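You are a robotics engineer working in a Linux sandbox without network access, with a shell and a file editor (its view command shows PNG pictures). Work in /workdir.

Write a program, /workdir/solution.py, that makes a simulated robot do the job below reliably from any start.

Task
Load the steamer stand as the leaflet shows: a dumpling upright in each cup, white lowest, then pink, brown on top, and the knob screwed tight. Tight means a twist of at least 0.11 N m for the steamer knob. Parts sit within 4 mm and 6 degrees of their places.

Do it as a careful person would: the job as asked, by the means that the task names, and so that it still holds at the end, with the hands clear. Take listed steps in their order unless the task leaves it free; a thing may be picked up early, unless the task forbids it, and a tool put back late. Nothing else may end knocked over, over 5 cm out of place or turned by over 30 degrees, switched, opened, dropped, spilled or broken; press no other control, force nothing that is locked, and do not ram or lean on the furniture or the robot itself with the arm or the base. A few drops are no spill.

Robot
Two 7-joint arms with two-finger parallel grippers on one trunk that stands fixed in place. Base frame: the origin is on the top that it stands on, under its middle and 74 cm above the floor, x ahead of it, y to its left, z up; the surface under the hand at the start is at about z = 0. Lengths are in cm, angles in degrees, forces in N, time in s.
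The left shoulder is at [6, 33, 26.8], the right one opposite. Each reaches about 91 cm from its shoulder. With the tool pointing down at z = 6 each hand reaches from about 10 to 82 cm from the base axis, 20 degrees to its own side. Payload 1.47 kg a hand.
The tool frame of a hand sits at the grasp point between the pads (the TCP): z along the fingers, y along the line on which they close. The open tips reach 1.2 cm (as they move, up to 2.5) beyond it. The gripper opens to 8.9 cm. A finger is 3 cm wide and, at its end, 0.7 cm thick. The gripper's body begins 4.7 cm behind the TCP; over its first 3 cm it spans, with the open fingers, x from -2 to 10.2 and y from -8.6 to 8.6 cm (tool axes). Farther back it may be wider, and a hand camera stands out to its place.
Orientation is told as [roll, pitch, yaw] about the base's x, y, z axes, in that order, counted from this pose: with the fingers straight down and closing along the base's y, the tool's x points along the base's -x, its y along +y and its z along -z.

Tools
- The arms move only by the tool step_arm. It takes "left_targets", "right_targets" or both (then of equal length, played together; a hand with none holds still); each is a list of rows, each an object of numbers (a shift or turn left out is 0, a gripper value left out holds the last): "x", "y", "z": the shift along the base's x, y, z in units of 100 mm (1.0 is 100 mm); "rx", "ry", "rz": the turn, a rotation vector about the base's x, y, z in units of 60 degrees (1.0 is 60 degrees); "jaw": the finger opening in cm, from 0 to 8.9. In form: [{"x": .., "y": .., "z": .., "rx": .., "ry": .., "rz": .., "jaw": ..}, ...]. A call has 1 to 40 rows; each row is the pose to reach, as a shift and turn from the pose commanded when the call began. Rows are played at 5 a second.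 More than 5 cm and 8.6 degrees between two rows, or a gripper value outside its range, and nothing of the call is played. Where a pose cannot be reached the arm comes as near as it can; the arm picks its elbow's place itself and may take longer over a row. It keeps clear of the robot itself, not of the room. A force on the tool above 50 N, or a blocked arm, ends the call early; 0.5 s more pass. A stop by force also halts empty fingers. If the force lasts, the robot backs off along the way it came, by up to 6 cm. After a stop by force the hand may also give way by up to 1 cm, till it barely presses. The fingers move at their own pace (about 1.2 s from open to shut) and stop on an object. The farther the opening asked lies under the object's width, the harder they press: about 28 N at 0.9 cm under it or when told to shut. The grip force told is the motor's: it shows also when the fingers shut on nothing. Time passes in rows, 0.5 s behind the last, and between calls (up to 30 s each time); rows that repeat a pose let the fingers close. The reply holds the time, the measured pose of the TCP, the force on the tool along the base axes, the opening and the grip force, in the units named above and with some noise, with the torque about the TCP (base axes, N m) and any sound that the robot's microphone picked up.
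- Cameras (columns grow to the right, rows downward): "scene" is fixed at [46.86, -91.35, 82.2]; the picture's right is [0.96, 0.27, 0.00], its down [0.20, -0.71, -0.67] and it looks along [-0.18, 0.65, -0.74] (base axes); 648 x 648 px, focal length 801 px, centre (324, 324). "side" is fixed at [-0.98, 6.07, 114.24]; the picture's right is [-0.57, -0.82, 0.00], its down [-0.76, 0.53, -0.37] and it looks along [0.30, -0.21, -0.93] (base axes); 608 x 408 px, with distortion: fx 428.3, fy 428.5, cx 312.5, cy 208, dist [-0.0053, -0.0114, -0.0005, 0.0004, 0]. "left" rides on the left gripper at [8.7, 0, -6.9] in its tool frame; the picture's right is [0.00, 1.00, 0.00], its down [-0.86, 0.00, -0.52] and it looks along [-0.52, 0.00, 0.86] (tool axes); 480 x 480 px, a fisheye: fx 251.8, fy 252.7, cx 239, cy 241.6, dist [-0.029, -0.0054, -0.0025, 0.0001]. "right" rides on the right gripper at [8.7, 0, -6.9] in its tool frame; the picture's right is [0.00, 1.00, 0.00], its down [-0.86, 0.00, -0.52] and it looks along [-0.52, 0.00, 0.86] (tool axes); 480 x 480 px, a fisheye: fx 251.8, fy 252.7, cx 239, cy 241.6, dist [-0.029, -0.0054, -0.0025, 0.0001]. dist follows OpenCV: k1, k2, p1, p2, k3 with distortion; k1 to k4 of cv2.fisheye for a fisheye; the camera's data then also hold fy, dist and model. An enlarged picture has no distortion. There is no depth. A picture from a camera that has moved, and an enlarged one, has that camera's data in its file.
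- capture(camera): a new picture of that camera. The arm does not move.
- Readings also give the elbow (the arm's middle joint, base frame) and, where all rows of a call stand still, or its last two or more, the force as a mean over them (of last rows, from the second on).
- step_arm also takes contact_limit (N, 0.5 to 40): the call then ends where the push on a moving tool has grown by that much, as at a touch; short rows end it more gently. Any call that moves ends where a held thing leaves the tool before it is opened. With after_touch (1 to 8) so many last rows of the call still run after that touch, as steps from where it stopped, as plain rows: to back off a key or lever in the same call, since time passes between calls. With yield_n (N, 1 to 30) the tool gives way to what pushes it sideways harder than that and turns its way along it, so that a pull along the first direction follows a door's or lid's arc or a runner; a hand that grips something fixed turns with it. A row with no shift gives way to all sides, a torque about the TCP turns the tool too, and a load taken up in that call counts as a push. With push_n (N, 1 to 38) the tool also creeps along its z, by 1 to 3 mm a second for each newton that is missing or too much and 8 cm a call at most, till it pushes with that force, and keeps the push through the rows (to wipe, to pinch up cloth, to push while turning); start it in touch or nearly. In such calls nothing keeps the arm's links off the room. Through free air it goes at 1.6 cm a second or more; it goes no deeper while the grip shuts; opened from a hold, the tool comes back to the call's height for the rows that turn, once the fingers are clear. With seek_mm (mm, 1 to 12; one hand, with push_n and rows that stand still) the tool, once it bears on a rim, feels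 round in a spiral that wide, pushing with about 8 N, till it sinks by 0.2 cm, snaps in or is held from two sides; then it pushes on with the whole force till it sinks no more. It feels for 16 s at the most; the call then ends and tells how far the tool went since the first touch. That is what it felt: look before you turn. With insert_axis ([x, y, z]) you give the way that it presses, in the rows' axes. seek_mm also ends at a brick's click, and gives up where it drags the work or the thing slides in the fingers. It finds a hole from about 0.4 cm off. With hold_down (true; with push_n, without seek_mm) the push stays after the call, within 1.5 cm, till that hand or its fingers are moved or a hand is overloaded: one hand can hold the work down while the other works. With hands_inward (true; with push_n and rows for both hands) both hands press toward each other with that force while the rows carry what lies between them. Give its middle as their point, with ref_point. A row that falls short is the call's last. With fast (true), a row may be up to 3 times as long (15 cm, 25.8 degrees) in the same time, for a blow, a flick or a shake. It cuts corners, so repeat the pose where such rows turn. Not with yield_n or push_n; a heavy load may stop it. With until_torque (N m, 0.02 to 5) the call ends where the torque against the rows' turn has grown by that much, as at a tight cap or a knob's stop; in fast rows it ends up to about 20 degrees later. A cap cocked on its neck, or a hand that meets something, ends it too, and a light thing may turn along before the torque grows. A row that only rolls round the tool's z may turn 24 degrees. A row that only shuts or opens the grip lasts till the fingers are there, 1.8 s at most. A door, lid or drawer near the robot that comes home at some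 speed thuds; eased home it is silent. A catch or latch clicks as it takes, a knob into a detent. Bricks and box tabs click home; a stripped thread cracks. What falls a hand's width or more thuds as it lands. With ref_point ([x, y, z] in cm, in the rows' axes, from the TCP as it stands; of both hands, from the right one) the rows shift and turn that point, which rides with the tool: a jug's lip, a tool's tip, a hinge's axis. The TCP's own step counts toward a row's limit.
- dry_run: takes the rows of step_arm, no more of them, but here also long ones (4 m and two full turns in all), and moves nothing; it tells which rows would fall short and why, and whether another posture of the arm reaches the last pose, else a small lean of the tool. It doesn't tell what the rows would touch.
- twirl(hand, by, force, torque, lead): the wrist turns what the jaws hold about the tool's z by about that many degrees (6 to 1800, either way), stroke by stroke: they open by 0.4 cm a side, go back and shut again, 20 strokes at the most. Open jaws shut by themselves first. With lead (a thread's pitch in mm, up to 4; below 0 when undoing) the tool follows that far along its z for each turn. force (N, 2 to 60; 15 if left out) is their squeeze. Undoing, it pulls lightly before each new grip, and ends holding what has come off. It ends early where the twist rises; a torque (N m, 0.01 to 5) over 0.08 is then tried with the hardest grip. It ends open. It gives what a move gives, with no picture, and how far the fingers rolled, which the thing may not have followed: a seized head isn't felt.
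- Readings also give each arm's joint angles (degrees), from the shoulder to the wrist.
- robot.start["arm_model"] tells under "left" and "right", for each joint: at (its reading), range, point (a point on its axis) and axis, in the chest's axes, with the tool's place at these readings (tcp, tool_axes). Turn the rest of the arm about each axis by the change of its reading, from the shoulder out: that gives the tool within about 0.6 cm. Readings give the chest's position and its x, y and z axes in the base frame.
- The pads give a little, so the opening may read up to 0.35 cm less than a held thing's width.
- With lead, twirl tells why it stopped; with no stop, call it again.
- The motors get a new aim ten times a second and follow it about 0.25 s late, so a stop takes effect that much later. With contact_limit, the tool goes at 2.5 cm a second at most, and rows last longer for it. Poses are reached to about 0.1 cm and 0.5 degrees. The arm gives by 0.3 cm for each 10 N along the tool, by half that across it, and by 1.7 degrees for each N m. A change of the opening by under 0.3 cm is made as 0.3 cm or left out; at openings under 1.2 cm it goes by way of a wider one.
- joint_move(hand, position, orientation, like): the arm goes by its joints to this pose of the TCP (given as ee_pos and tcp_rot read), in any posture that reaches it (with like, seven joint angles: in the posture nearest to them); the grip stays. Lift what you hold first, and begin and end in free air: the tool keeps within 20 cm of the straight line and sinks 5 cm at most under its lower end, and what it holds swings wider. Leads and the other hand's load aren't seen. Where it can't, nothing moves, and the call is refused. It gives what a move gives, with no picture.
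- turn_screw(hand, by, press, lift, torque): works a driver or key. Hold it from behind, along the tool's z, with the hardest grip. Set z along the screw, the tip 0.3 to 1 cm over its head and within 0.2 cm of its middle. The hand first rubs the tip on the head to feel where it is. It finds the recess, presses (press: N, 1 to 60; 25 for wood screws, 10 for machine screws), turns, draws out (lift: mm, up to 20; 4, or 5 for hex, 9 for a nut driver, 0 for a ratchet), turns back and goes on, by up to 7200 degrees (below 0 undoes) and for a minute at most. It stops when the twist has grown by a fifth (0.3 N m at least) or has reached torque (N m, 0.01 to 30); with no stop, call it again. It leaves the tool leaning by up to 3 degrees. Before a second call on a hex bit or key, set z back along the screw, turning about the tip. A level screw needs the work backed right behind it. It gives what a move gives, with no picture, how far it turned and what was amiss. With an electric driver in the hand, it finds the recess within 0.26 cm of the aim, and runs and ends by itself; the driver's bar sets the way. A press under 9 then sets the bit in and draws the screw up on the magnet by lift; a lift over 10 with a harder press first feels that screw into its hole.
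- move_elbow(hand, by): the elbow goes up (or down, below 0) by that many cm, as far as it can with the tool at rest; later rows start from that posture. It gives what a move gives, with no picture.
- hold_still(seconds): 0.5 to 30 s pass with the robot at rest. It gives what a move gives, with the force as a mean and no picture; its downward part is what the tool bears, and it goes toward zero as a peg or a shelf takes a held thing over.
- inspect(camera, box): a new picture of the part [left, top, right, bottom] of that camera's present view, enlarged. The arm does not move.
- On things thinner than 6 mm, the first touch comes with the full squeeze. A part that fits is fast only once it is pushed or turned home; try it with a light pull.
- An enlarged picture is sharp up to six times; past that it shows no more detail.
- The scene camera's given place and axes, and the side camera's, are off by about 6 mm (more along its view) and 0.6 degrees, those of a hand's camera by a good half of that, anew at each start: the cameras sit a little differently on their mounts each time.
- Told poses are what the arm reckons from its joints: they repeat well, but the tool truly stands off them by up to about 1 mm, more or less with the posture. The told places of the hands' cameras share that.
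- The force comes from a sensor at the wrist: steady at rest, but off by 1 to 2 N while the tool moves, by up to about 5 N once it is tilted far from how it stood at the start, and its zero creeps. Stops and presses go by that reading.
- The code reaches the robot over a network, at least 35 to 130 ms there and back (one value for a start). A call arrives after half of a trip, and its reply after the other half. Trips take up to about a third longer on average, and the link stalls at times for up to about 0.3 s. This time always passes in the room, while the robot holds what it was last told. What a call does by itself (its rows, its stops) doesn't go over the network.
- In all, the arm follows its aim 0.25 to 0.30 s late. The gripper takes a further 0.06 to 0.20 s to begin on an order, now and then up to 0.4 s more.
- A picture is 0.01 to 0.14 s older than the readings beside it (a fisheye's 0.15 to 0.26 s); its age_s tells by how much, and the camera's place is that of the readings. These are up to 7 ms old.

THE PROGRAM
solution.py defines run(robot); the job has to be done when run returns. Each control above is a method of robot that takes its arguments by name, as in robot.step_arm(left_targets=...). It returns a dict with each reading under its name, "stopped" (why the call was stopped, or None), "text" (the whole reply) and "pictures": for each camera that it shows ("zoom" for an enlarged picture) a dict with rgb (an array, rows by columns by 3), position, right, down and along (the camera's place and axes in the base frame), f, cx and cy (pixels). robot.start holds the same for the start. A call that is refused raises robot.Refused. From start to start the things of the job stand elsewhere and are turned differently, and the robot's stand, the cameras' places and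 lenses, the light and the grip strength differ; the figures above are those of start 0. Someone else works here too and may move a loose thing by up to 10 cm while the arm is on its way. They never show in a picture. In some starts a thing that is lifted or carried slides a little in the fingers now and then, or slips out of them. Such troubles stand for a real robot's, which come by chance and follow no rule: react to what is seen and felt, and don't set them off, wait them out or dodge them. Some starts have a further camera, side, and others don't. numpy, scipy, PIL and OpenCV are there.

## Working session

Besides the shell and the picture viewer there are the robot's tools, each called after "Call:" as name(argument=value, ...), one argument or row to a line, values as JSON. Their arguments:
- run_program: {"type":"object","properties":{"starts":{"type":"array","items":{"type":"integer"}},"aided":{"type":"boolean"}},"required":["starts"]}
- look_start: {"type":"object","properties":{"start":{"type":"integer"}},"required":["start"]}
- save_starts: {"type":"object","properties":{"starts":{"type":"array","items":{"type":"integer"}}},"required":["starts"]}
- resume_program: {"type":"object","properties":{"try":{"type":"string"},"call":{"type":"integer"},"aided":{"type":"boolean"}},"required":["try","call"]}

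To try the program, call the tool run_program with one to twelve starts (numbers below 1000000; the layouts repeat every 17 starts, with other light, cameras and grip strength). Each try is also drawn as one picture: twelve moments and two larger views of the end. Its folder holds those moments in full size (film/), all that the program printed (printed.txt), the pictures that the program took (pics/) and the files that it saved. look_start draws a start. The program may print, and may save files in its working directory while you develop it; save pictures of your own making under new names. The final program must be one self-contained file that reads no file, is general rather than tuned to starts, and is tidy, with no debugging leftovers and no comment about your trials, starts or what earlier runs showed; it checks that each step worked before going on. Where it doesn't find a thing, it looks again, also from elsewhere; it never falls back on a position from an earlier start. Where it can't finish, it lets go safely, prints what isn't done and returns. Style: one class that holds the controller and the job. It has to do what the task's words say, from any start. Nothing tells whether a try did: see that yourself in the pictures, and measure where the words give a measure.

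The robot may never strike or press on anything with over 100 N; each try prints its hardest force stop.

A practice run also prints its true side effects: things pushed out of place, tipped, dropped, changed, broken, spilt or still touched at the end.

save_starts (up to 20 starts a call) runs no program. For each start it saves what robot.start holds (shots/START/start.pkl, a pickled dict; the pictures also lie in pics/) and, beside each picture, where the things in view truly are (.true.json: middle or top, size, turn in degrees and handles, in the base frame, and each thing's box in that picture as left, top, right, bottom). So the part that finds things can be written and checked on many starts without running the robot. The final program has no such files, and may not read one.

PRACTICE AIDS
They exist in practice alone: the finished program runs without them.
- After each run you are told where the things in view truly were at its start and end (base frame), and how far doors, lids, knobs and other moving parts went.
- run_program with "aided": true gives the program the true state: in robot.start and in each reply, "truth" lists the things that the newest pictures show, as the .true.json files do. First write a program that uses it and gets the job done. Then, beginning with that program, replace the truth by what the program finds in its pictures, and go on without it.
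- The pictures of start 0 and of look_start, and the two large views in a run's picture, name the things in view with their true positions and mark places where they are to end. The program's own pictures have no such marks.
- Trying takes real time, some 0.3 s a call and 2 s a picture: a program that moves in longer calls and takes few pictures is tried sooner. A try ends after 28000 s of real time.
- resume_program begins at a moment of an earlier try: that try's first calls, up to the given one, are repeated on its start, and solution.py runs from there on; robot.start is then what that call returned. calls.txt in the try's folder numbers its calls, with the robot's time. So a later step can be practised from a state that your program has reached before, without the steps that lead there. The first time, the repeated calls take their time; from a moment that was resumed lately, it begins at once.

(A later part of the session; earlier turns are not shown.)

Call:
run_program(
  starts=[0,1,2,3,4,5,6,7,8,9,10,12],
  aided=true,
)

```text
start 0: the program ran to its end; ended at 37 s after 37 calls; force stops 0; side effects: none; picture: runs/008_start0/film.png
truly, at the start (base frame, cm): steamer stand middle [13.7, -10.9, 8.1], turned 18.0 degrees; steamer plate middle [18.6, 13.0, 2.3], turned -64.0 degrees; white dumpling middle [12.8, -22.5, 1.6], turned 114.0 degrees; white dumpling middle [55.4, -48.2, 1.6], turned 118.0 degrees; white dumpling middle [30.7, -56.9, 1.6], turned -24.0 degrees; white dumpling middle [37.8, -35.9, 2.0], turned -145.0 degrees; steamer plate middle [47.7, 16.5, 2.3], turned -70.0 degrees; pink dumpling middle [49.7, -17.5, 1.6], turned 71.0 degrees; pink dumpling middle [27.0, -29.3, 1.6], turned -90.0 degrees; pink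 dumpling middle [43.8, -22.8, 1.6], turned 77.0 degrees; pink dumpling middle [37.4, -21.6, 1.6], turned -112.0 degrees; steamer plate middle [45.5, -2.2, 2.3], turned -50.0 degrees; brown dumpling middle [29.0, -40.1, 2.0], turned -43.0 degrees; brown dumpling middle [47.2, -44.2, 2.0], turned -29.0 degrees; brown dumpling middle [33.9, -46.2, 2.0], turned -96.0 degrees; brown dumpling middle [19.7, -48.8, 1.6], turned -107.0 degrees
truly, at the end (base frame, cm): steamer stand middle [13.7, -10.9, 8.1], turned 18.0 degrees; steamer plate middle [18.6, 13.0, 2.3], turned -64.0 degrees; white dumpling middle [12.8, -22.5, 1.6], turned 114.0 degrees; white dumpling middle [55.4, -48.2, 1.6], turned 118.0 degrees; white dumpling middle [30.7, -56.9, 1.6], turned -24.0 degrees; white dumpling middle [37.8, -35.9, 2.0], turned -145.0 degrees; steamer plate middle [47.7, 16.5, 2.3], turned -70.0 degrees; pink dumpling middle [49.7, -17.5, 1.6], turned 71.0 degrees; pink dumpling middle [27.0, -29.3, 1.6], turned -90.0 degrees; pink dumpling middle [43.8, -22.8, 1.6], turned 77.0 degrees; pink dumpling middle [37.4, -21.6, 1.6], turned -112.0 degrees; steamer plate middle [45.5, -2.2, 2.3], turned -50.0 degrees; brown dumpling middle [29.0, -40.1, 2.0], turned -43.0 degrees; brown dumpling middle [47.2, -44.2, 2.0], turned -29.0 degrees; brown dumpling middle [33.9, -46.2, 2.0], turned -96.0 degrees; brown dumpling middle [19.7, -48.8, 1.6], turned -107.0 degrees
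True
5 37.1

start 1: the program ran to its end; ended at 39 s after 37 calls; force stops 0; side effects: none; picture: runs/008_start1/film.png
truly, at the start (base frame, cm): steamer stand middle [21.4, -33.4, 8.1], turned -54.0 degrees; steamer plate middle [12.9, -11.7, 2.3], turned 3.0 degrees; white dumpling middle [17.9, -46.3, 1.6], turned -122.0 degrees; white dumpling middle [7.7, -63.2, 1.6], turned 178.0 degrees; white dumpling middle [57.4, -63.2, 1.6], turned -162.0 degrees; white dumpling middle [28.9, -60.3, 2.0], turned -9.0 degrees; steamer plate middle [42.9, -2.3, 2.3], turned -88.0 degrees; pink dumpling middle [35.3, -60.6, 2.0], turned -102.0 degrees; pink dumpling middle [41.0, -55.5, 2.0], turned -163.0 degrees; pink dumpling middle [27.3, -75.5, 1.6], turned 75.0 degrees; pink dumpling middle [28.5, -65.9, 2.0], turned -58.0 degrees; steamer plate middle [41.8, -27.8, 2.3], turned -87.0 degrees; brown dumpling middle [63.8, -68.4, 1.6], turned 27.0 degrees; brown dumpling middle [38.8, -44.3, 1.6], turned 160.0 degrees; brown dumpling middle [11.8, -54.0, 1.6], turned -171.0 degrees; brown dumpling middle [41.1, -69.9, 2.0], turned -176.0 degrees
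truly, at the end (base frame, cm): steamer stand middle [21.4, -33.4, 8.1], turned -54.0 degrees; steamer plate middle [12.9, -11.7, 2.3], turned 3.0 degrees; white dumpling middle [17.9, -46.3, 1.6], turned -122.0 degrees; white dumpling middle [7.7, -63.2, 1.6], turned 178.0 degrees; white dumpling middle [57.4, -63.2, 1.6], turned -162.0 degrees; white dumpling middle [28.9, -60.3, 2.0], turned -9.0 degrees; steamer plate middle [42.9, -2.3, 2.3], turned -88.0 degrees; pink dumpling middle [35.3, -60.6, 2.0], turned -102.0 degrees; pink dumpling middle [41.0, -55.5, 2.0], turned -163.0 degrees; pink dumpling middle [27.3, -75.5, 1.6], turned 75.0 degrees; pink dumpling middle [28.5, -65.9, 2.0], turned -58.0 degrees; steamer plate middle [41.8, -27.8, 2.3], turned -87.0 degrees; brown dumpling middle [63.8, -68.4, 1.6], turned 27.0 degrees; brown dumpling middle [38.8, -44.3, 1.6], turned 160.0 degrees; brown dumpling middle [11.8, -54.0, 1.6], turned -171.0 degrees; brown dumpling middle [41.1, -69.9, 2.0], turned -176.0 degrees
True
5 38.7

start 2: the program ran to its end; ended at 50 s after 49 calls; force stops 0; side effects: none; picture: runs/008_start2/film.png
truly, at the start (base frame, cm): steamer stand middle [19.5, -10.3, 8.1], turned -56.0 degrees; steamer plate middle [20.3, 11.7, 2.3], turned 172.0 degrees; white dumpling middle [47.3, -15.8, 1.6], turned -60.0 degrees; white dumpling middle [27.6, -37.1, 2.0], turned 50.0 degrees; white dumpling middle [38.1, -26.5, 1.6], turned -162.0 degrees; white dumpling middle [43.5, -48.1, 2.0], turned 128.0 degrees; steamer plate middle [46.2, 16.7, 2.3], turned -81.0 degrees; pink dumpling middle [46.0, -25.5, 1.6], turned -49.0 degrees; pink dumpling middle [33.1, -50.4, 2.0], turned 63.0 degrees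; pink dumpling middle [15.5, -24.6, 1.6], turned -152.0 degrees; pink dumpling middle [34.9, -34.1, 2.0], turned 103.0 degrees; steamer plate middle [41.6, -1.7, 2.3], turned -17.0 degrees; brown dumpling middle [28.5, -24.1, 1.6], turned -161.0 degrees; brown dumpling middle [56.7, -56.2, 1.6], turned 116.0 degrees; brown dumpling middle [15.9, -50.4, 1.6], turned -128.0 degrees; brown dumpling middle [40.3, -55.0, 1.6], turned 25.0 degrees
truly, at the end (base frame, cm): steamer stand middle [19.5, -10.3, 8.1], turned -56.0 degrees; steamer plate middle [20.3, 11.7, 2.3], turned 172.0 degrees; white dumpling middle [47.3, -15.8, 1.6], turned -60.0 degrees; white dumpling middle [27.6, -37.1, 2.0], turned 50.0 degrees; white dumpling middle [38.1, -26.5, 1.6], turned -162.0 degrees; white dumpling middle [43.5, -48.1, 2.0], turned 128.0 degrees; steamer plate middle [46.2, 16.7, 2.3], turned -81.0 degrees; pink dumpling middle [46.0, -25.5, 1.6], turned -49.0 degrees; pink dumpling middle [33.1, -50.4, 2.0], turned 63.0 degrees; pink dumpling middle [15.5, -24.6, 1.6], turned -152.0 degrees; pink dumpling middle [34.9, -34.1, 2.0], turned 103.0 degrees; steamer plate middle [41.6, -1.7, 2.3], turned -17.0 degrees; brown dumpling middle [28.5, -24.1, 1.6], turned -161.0 degrees; brown dumpling middle [56.7, -56.2, 1.6], turned 116.0 degrees; brown dumpling middle [15.9, -50.4, 1.6], turned -128.0 degrees; brown dumpling middle [40.3, -55.0, 1.6], turned 25.0 degrees
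True
5 49.8

start 3: the program ran to its end; ended at 35 s after 35 calls; force stops 0; side effects: none; picture: runs/008_start3/film.png
truly, at the start (base frame, cm): steamer stand middle [17.6, -17.1, 8.1], turned -37.0 degrees; steamer plate middle [21.3, 7.2, 2.3], turned 93.0 degrees; white dumpling middle [25.7, -31.4, 1.6], turned 140.0 degrees; white dumpling middle [46.3, -29.9, 1.6], turned -114.0 degrees; white dumpling middle [32.7, -59.0, 2.0], turned -65.0 degrees; white dumpling middle [15.5, -33.3, 1.6], turned 136.0 degrees; steamer plate middle [45.8, 6.9, 2.3], turned -99.0 degrees; pink dumpling middle [57.1, -56.7, 1.6], turned -52.0 degrees; pink dumpling middle [16.3, -42.7, 1.6], turned 58.0 degrees; pink dumpling middle [36.9, -65.4, 1.6], turned -114.0 degrees; pink dumpling middle [32.2, -35.4, 1.6], turned 41.0 degrees; steamer plate middle [42.8, -13.1, 2.3], turned -55.0 degrees; brown dumpling middle [13.5, -50.4, 1.6], turned 64.0 degrees; brown dumpling middle [41.1, -58.1, 2.0], turned 38.0 degrees; brown dumpling middle [39.7, -31.2, 1.6], turned 25.0 degrees; brown dumpling middle [17.9, -60.8, 1.6], turned 160.0 degrees
truly, at the end (base frame, cm): steamer stand middle [17.6, -17.1, 8.1], turned -37.0 degrees; steamer plate middle [21.3, 7.2, 2.3], turned 93.0 degrees; white dumpling middle [25.7, -31.4, 1.6], turned 140.0 degrees; white dumpling middle [46.3, -29.9, 1.6], turned -114.0 degrees; white dumpling middle [32.7, -59.0, 2.0], turned -65.0 degrees; white dumpling middle [15.5, -33.3, 1.6], turned 136.0 degrees; steamer plate middle [45.8, 6.9, 2.3], turned -99.0 degrees; pink dumpling middle [57.1, -56.7, 1.6], turned -52.0 degrees; pink dumpling middle [16.3, -42.7, 1.6], turned 58.0 degrees; pink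 dumpling middle [36.9, -65.4, 1.6], turned -114.0 degrees; pink dumpling middle [32.2, -35.4, 1.6], turned 41.0 degrees; steamer plate middle [42.8, -13.1, 2.3], turned -55.0 degrees; brown dumpling middle [13.5, -50.4, 1.6], turned 64.0 degrees; brown dumpling middle [41.1, -58.1, 2.0], turned 38.0 degrees; brown dumpling middle [39.7, -31.2, 1.6], turned 25.0 degrees; brown dumpling middle [17.9, -60.8, 1.6], turned 160.0 degrees
True
5 34.8

start 4: the program ran to its end; ended at 49 s after 52 calls; force stops 0; side effects: none; picture: runs/008_start4/film.png
truly, at the start (base frame, cm): steamer stand middle [14.7, -15.1, 8.1], turned 65.0 degrees; steamer plate middle [16.9, 4.0, 2.3], turned -7.0 degrees; white dumpling middle [16.8, -37.4, 1.6], turned 137.0 degrees; white dumpling middle [8.0, -63.5, 1.6], turned 72.0 degrees; white dumpling middle [52.5, -58.1, 1.6], turned -82.0 degrees; white dumpling middle [32.6, -27.0, 1.6], turned 12.0 degrees; steamer plate middle [52.1, 8.3, 2.3], turned -89.0 degrees; pink dumpling middle [54.0, -65.5, 1.6], turned -81.0 degrees; pink dumpling middle [23.4, -27.8, 1.6], turned -59.0 degrees; pink dumpling middle [39.5, -31.4, 1.6], turned -73.0 degrees; pink dumpling middle [28.2, -20.0, 1.6], turned 9.0 degrees; steamer plate middle [43.7, -12.2, 2.3], turned -55.0 degrees; brown dumpling middle [58.6, -54.5, 1.6], turned 94.0 degrees; brown dumpling middle [41.4, -49.6, 2.0], turned -160.0 degrees; brown dumpling middle [30.9, -65.6, 1.6], turned 34.0 degrees; brown dumpling middle [39.5, -56.8, 2.0], turned 86.0 degrees
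truly, at the end (base frame, cm): steamer stand middle [14.7, -15.1, 8.1], turned 65.0 degrees; steamer plate middle [16.9, 4.0, 2.3], turned -7.0 degrees; white dumpling middle [16.8, -37.4, 1.6], turned 137.0 degrees; white dumpling middle [8.0, -63.5, 1.6], turned 72.0 degrees; white dumpling middle [52.5, -58.1, 1.6], turned -82.0 degrees; white dumpling middle [32.6, -27.0, 1.6], turned 12.0 degrees; steamer plate middle [52.1, 8.3, 2.3], turned -89.0 degrees; pink dumpling middle [54.0, -65.5, 1.6], turned -81.0 degrees; pink dumpling middle [23.4, -27.8, 1.6], turned -59.0 degrees; pink dumpling middle [39.5, -31.4, 1.6], turned -73.0 degrees; pink dumpling middle [28.2, -20.0, 1.6], turned 9.0 degrees; steamer plate middle [43.7, -12.2, 2.3], turned -55.0 degrees; brown dumpling middle [58.6, -54.5, 1.6], turned 94.0 degrees; brown dumpling middle [41.4, -49.6, 2.0], turned -160.0 degrees; brown dumpling middle [30.9, -65.6, 1.6], turned 34.0 degrees; brown dumpling middle [39.5, -56.8, 2.0], turned 86.0 degrees
True
5 48.9

start 5: the program ran to its end; ended at 65 s after 61 calls; force stops 0; side effects: none; picture: runs/008_start5/film.png
truly, at the start (base frame, cm): steamer stand middle [14.3, -14.3, 8.1], turned -95.0 degrees; steamer plate middle [21.0, 10.1, 2.3], turned -69.0 degrees; white dumpling middle [16.6, -44.6, 1.6], turned -122.0 degrees; white dumpling middle [46.5, -26.8, 1.6], turned 49.0 degrees; white dumpling middle [37.9, -22.1, 1.6], turned -176.0 degrees; white dumpling middle [38.2, -43.0, 2.0], turned 131.0 degrees; steamer plate middle [45.8, 15.7, 2.3], turned -79.0 degrees; pink dumpling middle [38.4, -56.8, 1.6], turned -126.0 degrees; pink dumpling middle [19.7, -26.7, 1.6], turned -91.0 degrees; pink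 dumpling middle [39.7, -36.5, 2.0], turned -14.0 degrees; pink dumpling middle [29.7, -19.5, 1.6], turned 129.0 degrees; steamer plate middle [44.1, -3.7, 2.3], turned -43.0 degrees; brown dumpling middle [30.8, -37.0, 2.0], turned -135.0 degrees; brown dumpling middle [29.8, -56.0, 1.6], turned -161.0 degrees; brown dumpling middle [27.7, -25.5, 1.6], turned -93.0 degrees; brown dumpling middle [55.2, -43.0, 1.6], turned 42.0 degrees
truly, at the end (base frame, cm): steamer stand middle [14.3, -14.3, 8.1], turned -95.0 degrees; steamer plate middle [21.0, 10.1, 2.3], turned -69.0 degrees; white dumpling middle [16.6, -44.6, 1.6], turned -122.0 degrees; white dumpling middle [46.5, -26.8, 1.6], turned 49.0 degrees; white dumpling middle [37.9, -22.1, 1.6], turned -176.0 degrees; white dumpling middle [38.2, -43.0, 2.0], turned 131.0 degrees; steamer plate middle [45.8, 15.7, 2.3], turned -79.0 degrees; pink dumpling middle [38.4, -56.8, 1.6], turned -126.0 degrees; pink dumpling middle [19.7, -26.7, 1.6], turned -91.0 degrees; pink dumpling middle [39.7, -36.5, 2.0], turned -14.0 degrees; pink dumpling middle [29.7, -19.5, 1.6], turned 129.0 degrees; steamer plate middle [44.1, -3.7, 2.3], turned -43.0 degrees; brown dumpling middle [30.8, -37.0, 2.0], turned -135.0 degrees; brown dumpling middle [29.8, -56.0, 1.6], turned -161.0 degrees; brown dumpling middle [27.7, -25.5, 1.6], turned -93.0 degrees; brown dumpling middle [55.2, -43.0, 1.6], turned 42.0 degrees
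True
5 65.0

start 6: the program ran to its end; ended at 37 s after 35 calls; force stops 0; side effects: none; picture: runs/008_start6/film.png
truly, at the start (base frame, cm): steamer stand middle [21.1, -15.1, 8.1], turned -140.0 degrees; steamer plate middle [22.9, 15.3, 2.3], turned -76.0 degrees; white dumpling middle [12.1, -41.9, 1.6], turned 85.0 degrees; white dumpling middle [48.8, -30.0, 1.6], turned 132.0 degrees; white dumpling middle [37.0, -20.1, 1.6], turned 162.0 degrees; white dumpling middle [32.6, -38.7, 2.0], turned -119.0 degrees; steamer plate middle [50.3, 16.6, 2.3], turned -83.0 degrees; pink dumpling middle [38.9, -38.8, 2.0], turned -173.0 degrees; pink dumpling middle [25.0, -41.1, 2.0], turned -166.0 degrees; pink dumpling middle [40.5, -27.5, 1.6], turned -32.0 degrees; pink dumpling middle [55.5, -52.8, 1.6], turned 128.0 degrees; steamer plate middle [42.1, -4.4, 2.3], turned 6.0 degrees; brown dumpling middle [8.1, -16.6, 1.6], turned 77.0 degrees; brown dumpling middle [39.9, -56.2, 1.6], turned -173.0 degrees; brown dumpling middle [61.8, -46.2, 1.6], turned 85.0 degrees; brown dumpling middle [44.6, -50.9, 2.0], turned 163.0 degrees
truly, at the end (base frame, cm): steamer stand middle [21.1, -15.1, 8.1], turned -140.0 degrees; steamer plate middle [22.9, 15.3, 2.3], turned -76.0 degrees; white dumpling middle [12.1, -41.9, 1.6], turned 85.0 degrees; white dumpling middle [48.8, -30.0, 1.6], turned 132.0 degrees; white dumpling middle [37.0, -20.1, 1.6], turned 162.0 degrees; white dumpling middle [32.6, -38.7, 2.0], turned -119.0 degrees; steamer plate middle [50.3, 16.6, 2.3], turned -83.0 degrees; pink dumpling middle [38.9, -38.8, 2.0], turned -173.0 degrees; pink dumpling middle [25.0, -41.1, 2.0], turned -166.0 degrees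; pink dumpling middle [40.5, -27.5, 1.6], turned -32.0 degrees; pink dumpling middle [55.5, -52.8, 1.6], turned 128.0 degrees; steamer plate middle [42.1, -4.4, 2.3], turned 6.0 degrees; brown dumpling middle [8.1, -16.6, 1.6], turned 77.0 degrees; brown dumpling middle [39.9, -56.2, 1.6], turned -173.0 degrees; brown dumpling middle [61.8, -46.2, 1.6], turned 85.0 degrees; brown dumpling middle [44.6, -50.9, 2.0], turned 163.0 degrees
True
5 36.8

start 7: the program ran to its end; ended at 35 s after 35 calls; force stops 0; side effects: none; picture: runs/008_start7/film.png
truly, at the start (base frame, cm): steamer stand middle [21.6, -29.6, 8.1], turned 129.0 degrees; steamer plate middle [22.0, -8.8, 2.3], turned -7.0 degrees; white dumpling middle [7.1, -50.1, 1.6], turned -145.0 degrees; white dumpling middle [48.4, -65.9, 2.0], turned 61.0 degrees; white dumpling middle [35.0, -38.3, 1.6], turned -150.0 degrees; white dumpling middle [39.0, -75.4, 1.6], turned -54.0 degrees; steamer plate middle [49.5, -2.8, 2.3], turned -81.0 degrees; pink dumpling middle [34.8, -44.9, 1.6], turned 67.0 degrees; pink dumpling middle [52.5, -60.0, 1.6], turned -69.0 degrees; pink dumpling middle [46.8, -38.9, 1.6], turned -89.0 degrees; pink dumpling middle [13.8, -63.4, 1.6], turned 35.0 degrees; steamer plate middle [44.7, -22.9, 2.3], turned -54.0 degrees; brown dumpling middle [11.7, -72.1, 1.6], turned -121.0 degrees; brown dumpling middle [48.2, -54.2, 2.0], turned 23.0 degrees; brown dumpling middle [43.0, -53.8, 2.0], turned -99.0 degrees; brown dumpling middle [56.2, -67.5, 1.6], turned -9.0 degrees
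truly, at the end (base frame, cm): steamer stand middle [21.6, -29.6, 8.1], turned 129.0 degrees; steamer plate middle [22.0, -8.8, 2.3], turned -7.0 degrees; white dumpling middle [7.1, -50.1, 1.6], turned -145.0 degrees; white dumpling middle [48.4, -65.9, 2.0], turned 61.0 degrees; white dumpling middle [35.0, -38.3, 1.6], turned -150.0 degrees; white dumpling middle [39.0, -75.4, 1.6], turned -54.0 degrees; steamer plate middle [49.5, -2.8, 2.3], turned -81.0 degrees; pink dumpling middle [34.8, -44.9, 1.6], turned 67.0 degrees; pink dumpling middle [52.5, -60.0, 1.6], turned -69.0 degrees; pink dumpling middle [46.8, -38.9, 1.6], turned -89.0 degrees; pink dumpling middle [13.8, -63.4, 1.6], turned 35.0 degrees; steamer plate middle [44.7, -22.9, 2.3], turned -54.0 degrees; brown dumpling middle [11.7, -72.1, 1.6], turned -121.0 degrees; brown dumpling middle [48.2, -54.2, 2.0], turned 23.0 degrees; brown dumpling middle [43.0, -53.8, 2.0], turned -99.0 degrees; brown dumpling middle [56.2, -67.5, 1.6], turned -9.0 degrees
True
5 35.1

start 8: the program ran to its end; ended at 37 s after 38 calls; force stops 0; side effects: none; picture: runs/008_start8/film.png
truly, at the start (base frame, cm): steamer stand middle [29.1, -31.2, 8.1], turned -89.0 degrees; steamer plate middle [15.4, -12.7, 2.3], turned 179.0 degrees; white dumpling middle [27.6, -43.8, 1.6], turned -121.0 degrees; white dumpling middle [42.3, -37.3, 1.6], turned -171.0 degrees; white dumpling middle [48.1, -61.5, 2.0], turned 103.0 degrees; white dumpling middle [9.8, -60.6, 1.6], turned 60.0 degrees; steamer plate middle [48.8, -3.2, 2.3], turned -77.0 degrees; pink dumpling middle [48.6, -55.3, 2.0], turned 98.0 degrees; pink dumpling middle [27.4, -76.7, 1.6], turned 108.0 degrees;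 pink dumpling middle [19.1, -46.1, 1.6], turned 6.0 degrees; pink dumpling middle [7.7, -50.3, 1.6], turned -73.0 degrees; steamer plate middle [45.5, -22.2, 2.3], turned -50.0 degrees; brown dumpling middle [28.7, -62.4, 2.0], turned 165.0 degrees; brown dumpling middle [56.0, -62.0, 1.6], turned 57.0 degrees; brown dumpling middle [34.6, -59.0, 2.0], turned -22.0 degrees; brown dumpling middle [48.6, -37.5, 1.6], turned -111.0 degrees
truly, at the end (base frame, cm): steamer stand middle [29.1, -31.2, 8.1], turned -89.0 degrees; steamer plate middle [15.4, -12.7, 2.3], turned 179.0 degrees; white dumpling middle [27.6, -43.8, 1.6], turned -121.0 degrees; white dumpling middle [42.3, -37.3, 1.6], turned -171.0 degrees; white dumpling middle [48.1, -61.5, 2.0], turned 103.0 degrees; white dumpling middle [9.8, -60.6, 1.6], turned 60.0 degrees; steamer plate middle [48.8, -3.2, 2.3], turned -77.0 degrees; pink dumpling middle [48.6, -55.3, 2.0], turned 98.0 degrees; pink dumpling middle [27.4, -76.7, 1.6], turned 108.0 degrees; pink dumpling middle [19.1, -46.1, 1.6], turned 6.0 degrees; pink dumpling middle [7.7, -50.3, 1.6], turned -73.0 degrees; steamer plate middle [45.5, -22.2, 2.3], turned -50.0 degrees; brown dumpling middle [28.7, -62.4, 2.0], turned 165.0 degrees; brown dumpling middle [56.0, -62.0, 1.6], turned 57.0 degrees; brown dumpling middle [34.6, -59.0, 2.0], turned -22.0 degrees; brown dumpling middle [48.6, -37.5, 1.6], turned -111.0 degrees
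True
5 37.3

start 9: the program ran to its end; ended at 40 s after 36 calls; force stops 0; side effects: none; picture: runs/008_start9/film.png
truly, at the start (base frame, cm): steamer stand middle [23.6, -27.2, 8.1], turned -63.0 degrees; steamer plate middle [17.3, -6.3, 2.3], turned 87.0 degrees; white dumpling middle [44.9, -60.9, 2.0], turned -32.0 degrees; white dumpling middle [40.7, -70.8, 2.0], turned -102.0 degrees; white dumpling middle [31.0, -46.3, 1.6], turned -5.0 degrees; white dumpling middle [42.1, -38.2, 1.6], turned -44.0 degrees; steamer plate middle [47.7, -3.5, 2.3], turned -70.0 degrees; pink dumpling middle [10.4, -42.1, 1.6], turned -33.0 degrees; pink dumpling middle [49.7, -41.6, 1.6], turned 153.0 degrees; pink dumpling middle [58.3, -63.7, 1.6], turned 179.0 degrees; pink dumpling middle [26.0, -70.2, 2.0], turned 139.0 degrees; steamer plate middle [45.5, -22.2, 2.3], turned -50.0 degrees; brown dumpling middle [31.6, -40.7, 1.6], turned 179.0 degrees; brown dumpling middle [32.5, -58.9, 2.0], turned 115.0 degrees; brown dumpling middle [38.4, -62.1, 2.0], turned 128.0 degrees; brown dumpling middle [34.2, -75.9, 1.6], turned 163.0 degrees
truly, at the end (base frame, cm): steamer stand middle [23.6, -27.2, 8.1], turned -63.0 degrees; steamer plate middle [17.3, -6.3, 2.3], turned 87.0 degrees; white dumpling middle [44.9, -60.9, 2.0], turned -32.0 degrees; white dumpling middle [40.7, -70.8, 2.0], turned -102.0 degrees; white dumpling middle [31.0, -46.3, 1.6], turned -5.0 degrees; white dumpling middle [42.1, -38.2, 1.6], turned -44.0 degrees; steamer plate middle [47.7, -3.5, 2.3], turned -70.0 degrees; pink dumpling middle [10.4, -42.1, 1.6], turned -33.0 degrees; pink dumpling middle [49.7, -41.6, 1.6], turned 153.0 degrees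; pink dumpling middle [58.3, -63.7, 1.6], turned 179.0 degrees; pink dumpling middle [26.0, -70.2, 2.0], turned 139.0 degrees; steamer plate middle [45.5, -22.2, 2.3], turned -50.0 degrees; brown dumpling middle [31.6, -40.7, 1.6], turned 179.0 degrees; brown dumpling middle [32.5, -58.9, 2.0], turned 115.0 degrees; brown dumpling middle [38.4, -62.1, 2.0], turned 128.0 degrees; brown dumpling middle [34.2, -75.9, 1.6], turned 163.0 degrees
True
5 39.8

start 10: the program ran to its end; ended at 36 s after 35 calls; force stops 0; side effects: none; picture: runs/008_start10/film.png
truly, at the start (base frame, cm): steamer stand middle [26.4, -17.4, 8.1], turned -91.0 degrees; steamer plate middle [24.1, 2.2, 2.3], turned 2.0 degrees; white dumpling middle [24.7, -31.7, 1.6], turned -5.0 degrees; white dumpling middle [41.9, -29.7, 1.6], turned 79.0 degrees; white dumpling middle [31.5, -34.8, 1.6], turned -2.0 degrees; white dumpling middle [20.4, -47.1, 1.6], turned 13.0 degrees; steamer plate middle [42.3, 11.3, 2.3], turned -92.0 degrees; pink dumpling middle [16.6, -34.6, 1.6], turned -127.0 degrees; pink dumpling middle [32.3, -28.2, 1.6], turned 56.0 degrees; pink dumpling middle [45.8, -39.1, 2.0], turned 33.0 degrees; pink dumpling middle [47.6, -22.5, 1.6], turned 29.0 degrees; steamer plate middle [45.5, -7.2, 2.3], turned -50.0 degrees; brown dumpling middle [30.1, -41.4, 2.0], turned -154.0 degrees; brown dumpling middle [39.6, -39.6, 2.0], turned -87.0 degrees; brown dumpling middle [14.3, -41.7, 1.6], turned -178.0 degrees; brown dumpling middle [62.6, -51.9, 1.6], turned 92.0 degrees
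truly, at the end (base frame, cm): steamer stand middle [26.4, -17.4, 8.1], turned -91.0 degrees; steamer plate middle [24.1, 2.2, 2.3], turned 2.0 degrees; white dumpling middle [24.7, -31.7, 1.6], turned -5.0 degrees; white dumpling middle [41.9, -29.7, 1.6], turned 79.0 degrees; white dumpling middle [31.5, -34.8, 1.6], turned -2.0 degrees; white dumpling middle [20.4, -47.1, 1.6], turned 13.0 degrees; steamer plate middle [42.3, 11.3, 2.3], turned -92.0 degrees; pink dumpling middle [16.6, -34.6, 1.6], turned -127.0 degrees; pink dumpling middle [32.3, -28.2, 1.6], turned 56.0 degrees; pink dumpling middle [45.8, -39.1, 2.0], turned 33.0 degrees; pink dumpling middle [47.6, -22.5, 1.6], turned 29.0 degrees; steamer plate middle [45.5, -7.2, 2.3], turned -50.0 degrees; brown dumpling middle [30.1, -41.4, 2.0], turned -154.0 degrees; brown dumpling middle [39.6, -39.6, 2.0], turned -87.0 degrees; brown dumpling middle [14.3, -41.7, 1.6], turned -178.0 degrees; brown dumpling middle [62.6, -51.9, 1.6], turned 92.0 degrees
True
5 35.9

start 12: the program ran to its end; ended at 37 s after 35 calls; force stops 0; side effects: none; picture: runs/008_start12/film.png
truly, at the start (base frame, cm): steamer stand middle [19.0, -27.1, 8.1], turned -93.0 degrees; steamer plate middle [21.1, -6.8, 2.3], turned -119.0 degrees; white dumpling middle [24.3, -56.4, 2.0], turned 155.0 degrees; white dumpling middle [3.5, -56.0, 1.6], turned -110.0 degrees; white dumpling middle [31.3, -75.5, 1.6], turned -95.0 degrees; white dumpling middle [22.7, -38.0, 1.6], turned -25.0 degrees; steamer plate middle [44.4, -3.2, 2.3], turned -97.0 degrees; pink dumpling middle [56.8, -62.0, 1.6], turned -172.0 degrees; pink dumpling middle [44.2, -45.0, 1.6], turned -60.0 degrees; pink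 dumpling middle [19.9, -48.2, 1.6], turned 5.0 degrees; pink dumpling middle [27.1, -69.7, 2.0], turned -41.0 degrees; steamer plate middle [45.5, -22.2, 2.3], turned -50.0 degrees; brown dumpling middle [29.9, -44.3, 1.6], turned 42.0 degrees; brown dumpling middle [40.5, -68.5, 2.0], turned -27.0 degrees; brown dumpling middle [33.5, -62.0, 2.0], turned -102.0 degrees; brown dumpling middle [40.3, -62.2, 2.0], turned 60.0 degrees
truly, at the end (base frame, cm): steamer stand middle [19.0, -27.1, 8.1], turned -93.0 degrees; steamer plate middle [21.1, -6.8, 2.3], turned -119.0 degrees; white dumpling middle [24.3, -56.4, 2.0], turned 155.0 degrees; white dumpling middle [3.5, -56.0, 1.6], turned -110.0 degrees; white dumpling middle [31.3, -75.5, 1.6], turned -95.0 degrees; white dumpling middle [22.7, -38.0, 1.6], turned -25.0 degrees; steamer plate middle [44.4, -3.2, 2.3], turned -97.0 degrees; pink dumpling middle [56.8, -62.0, 1.6], turned -172.0 degrees; pink dumpling middle [44.2, -45.0, 1.6], turned -60.0 degrees; pink dumpling middle [19.9, -48.2, 1.6], turned 5.0 degrees; pink dumpling middle [27.1, -69.7, 2.0], turned -41.0 degrees; steamer plate middle [45.5, -22.2, 2.3], turned -50.0 degrees; brown dumpling middle [29.9, -44.3, 1.6], turned 42.0 degrees; brown dumpling middle [40.5, -68.5, 2.0], turned -27.0 degrees; brown dumpling middle [33.5, -62.0, 2.0], turned -102.0 degrees; brown dumpling middle [40.3, -62.2, 2.0], turned 60.0 degrees
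True
5 36.6
```

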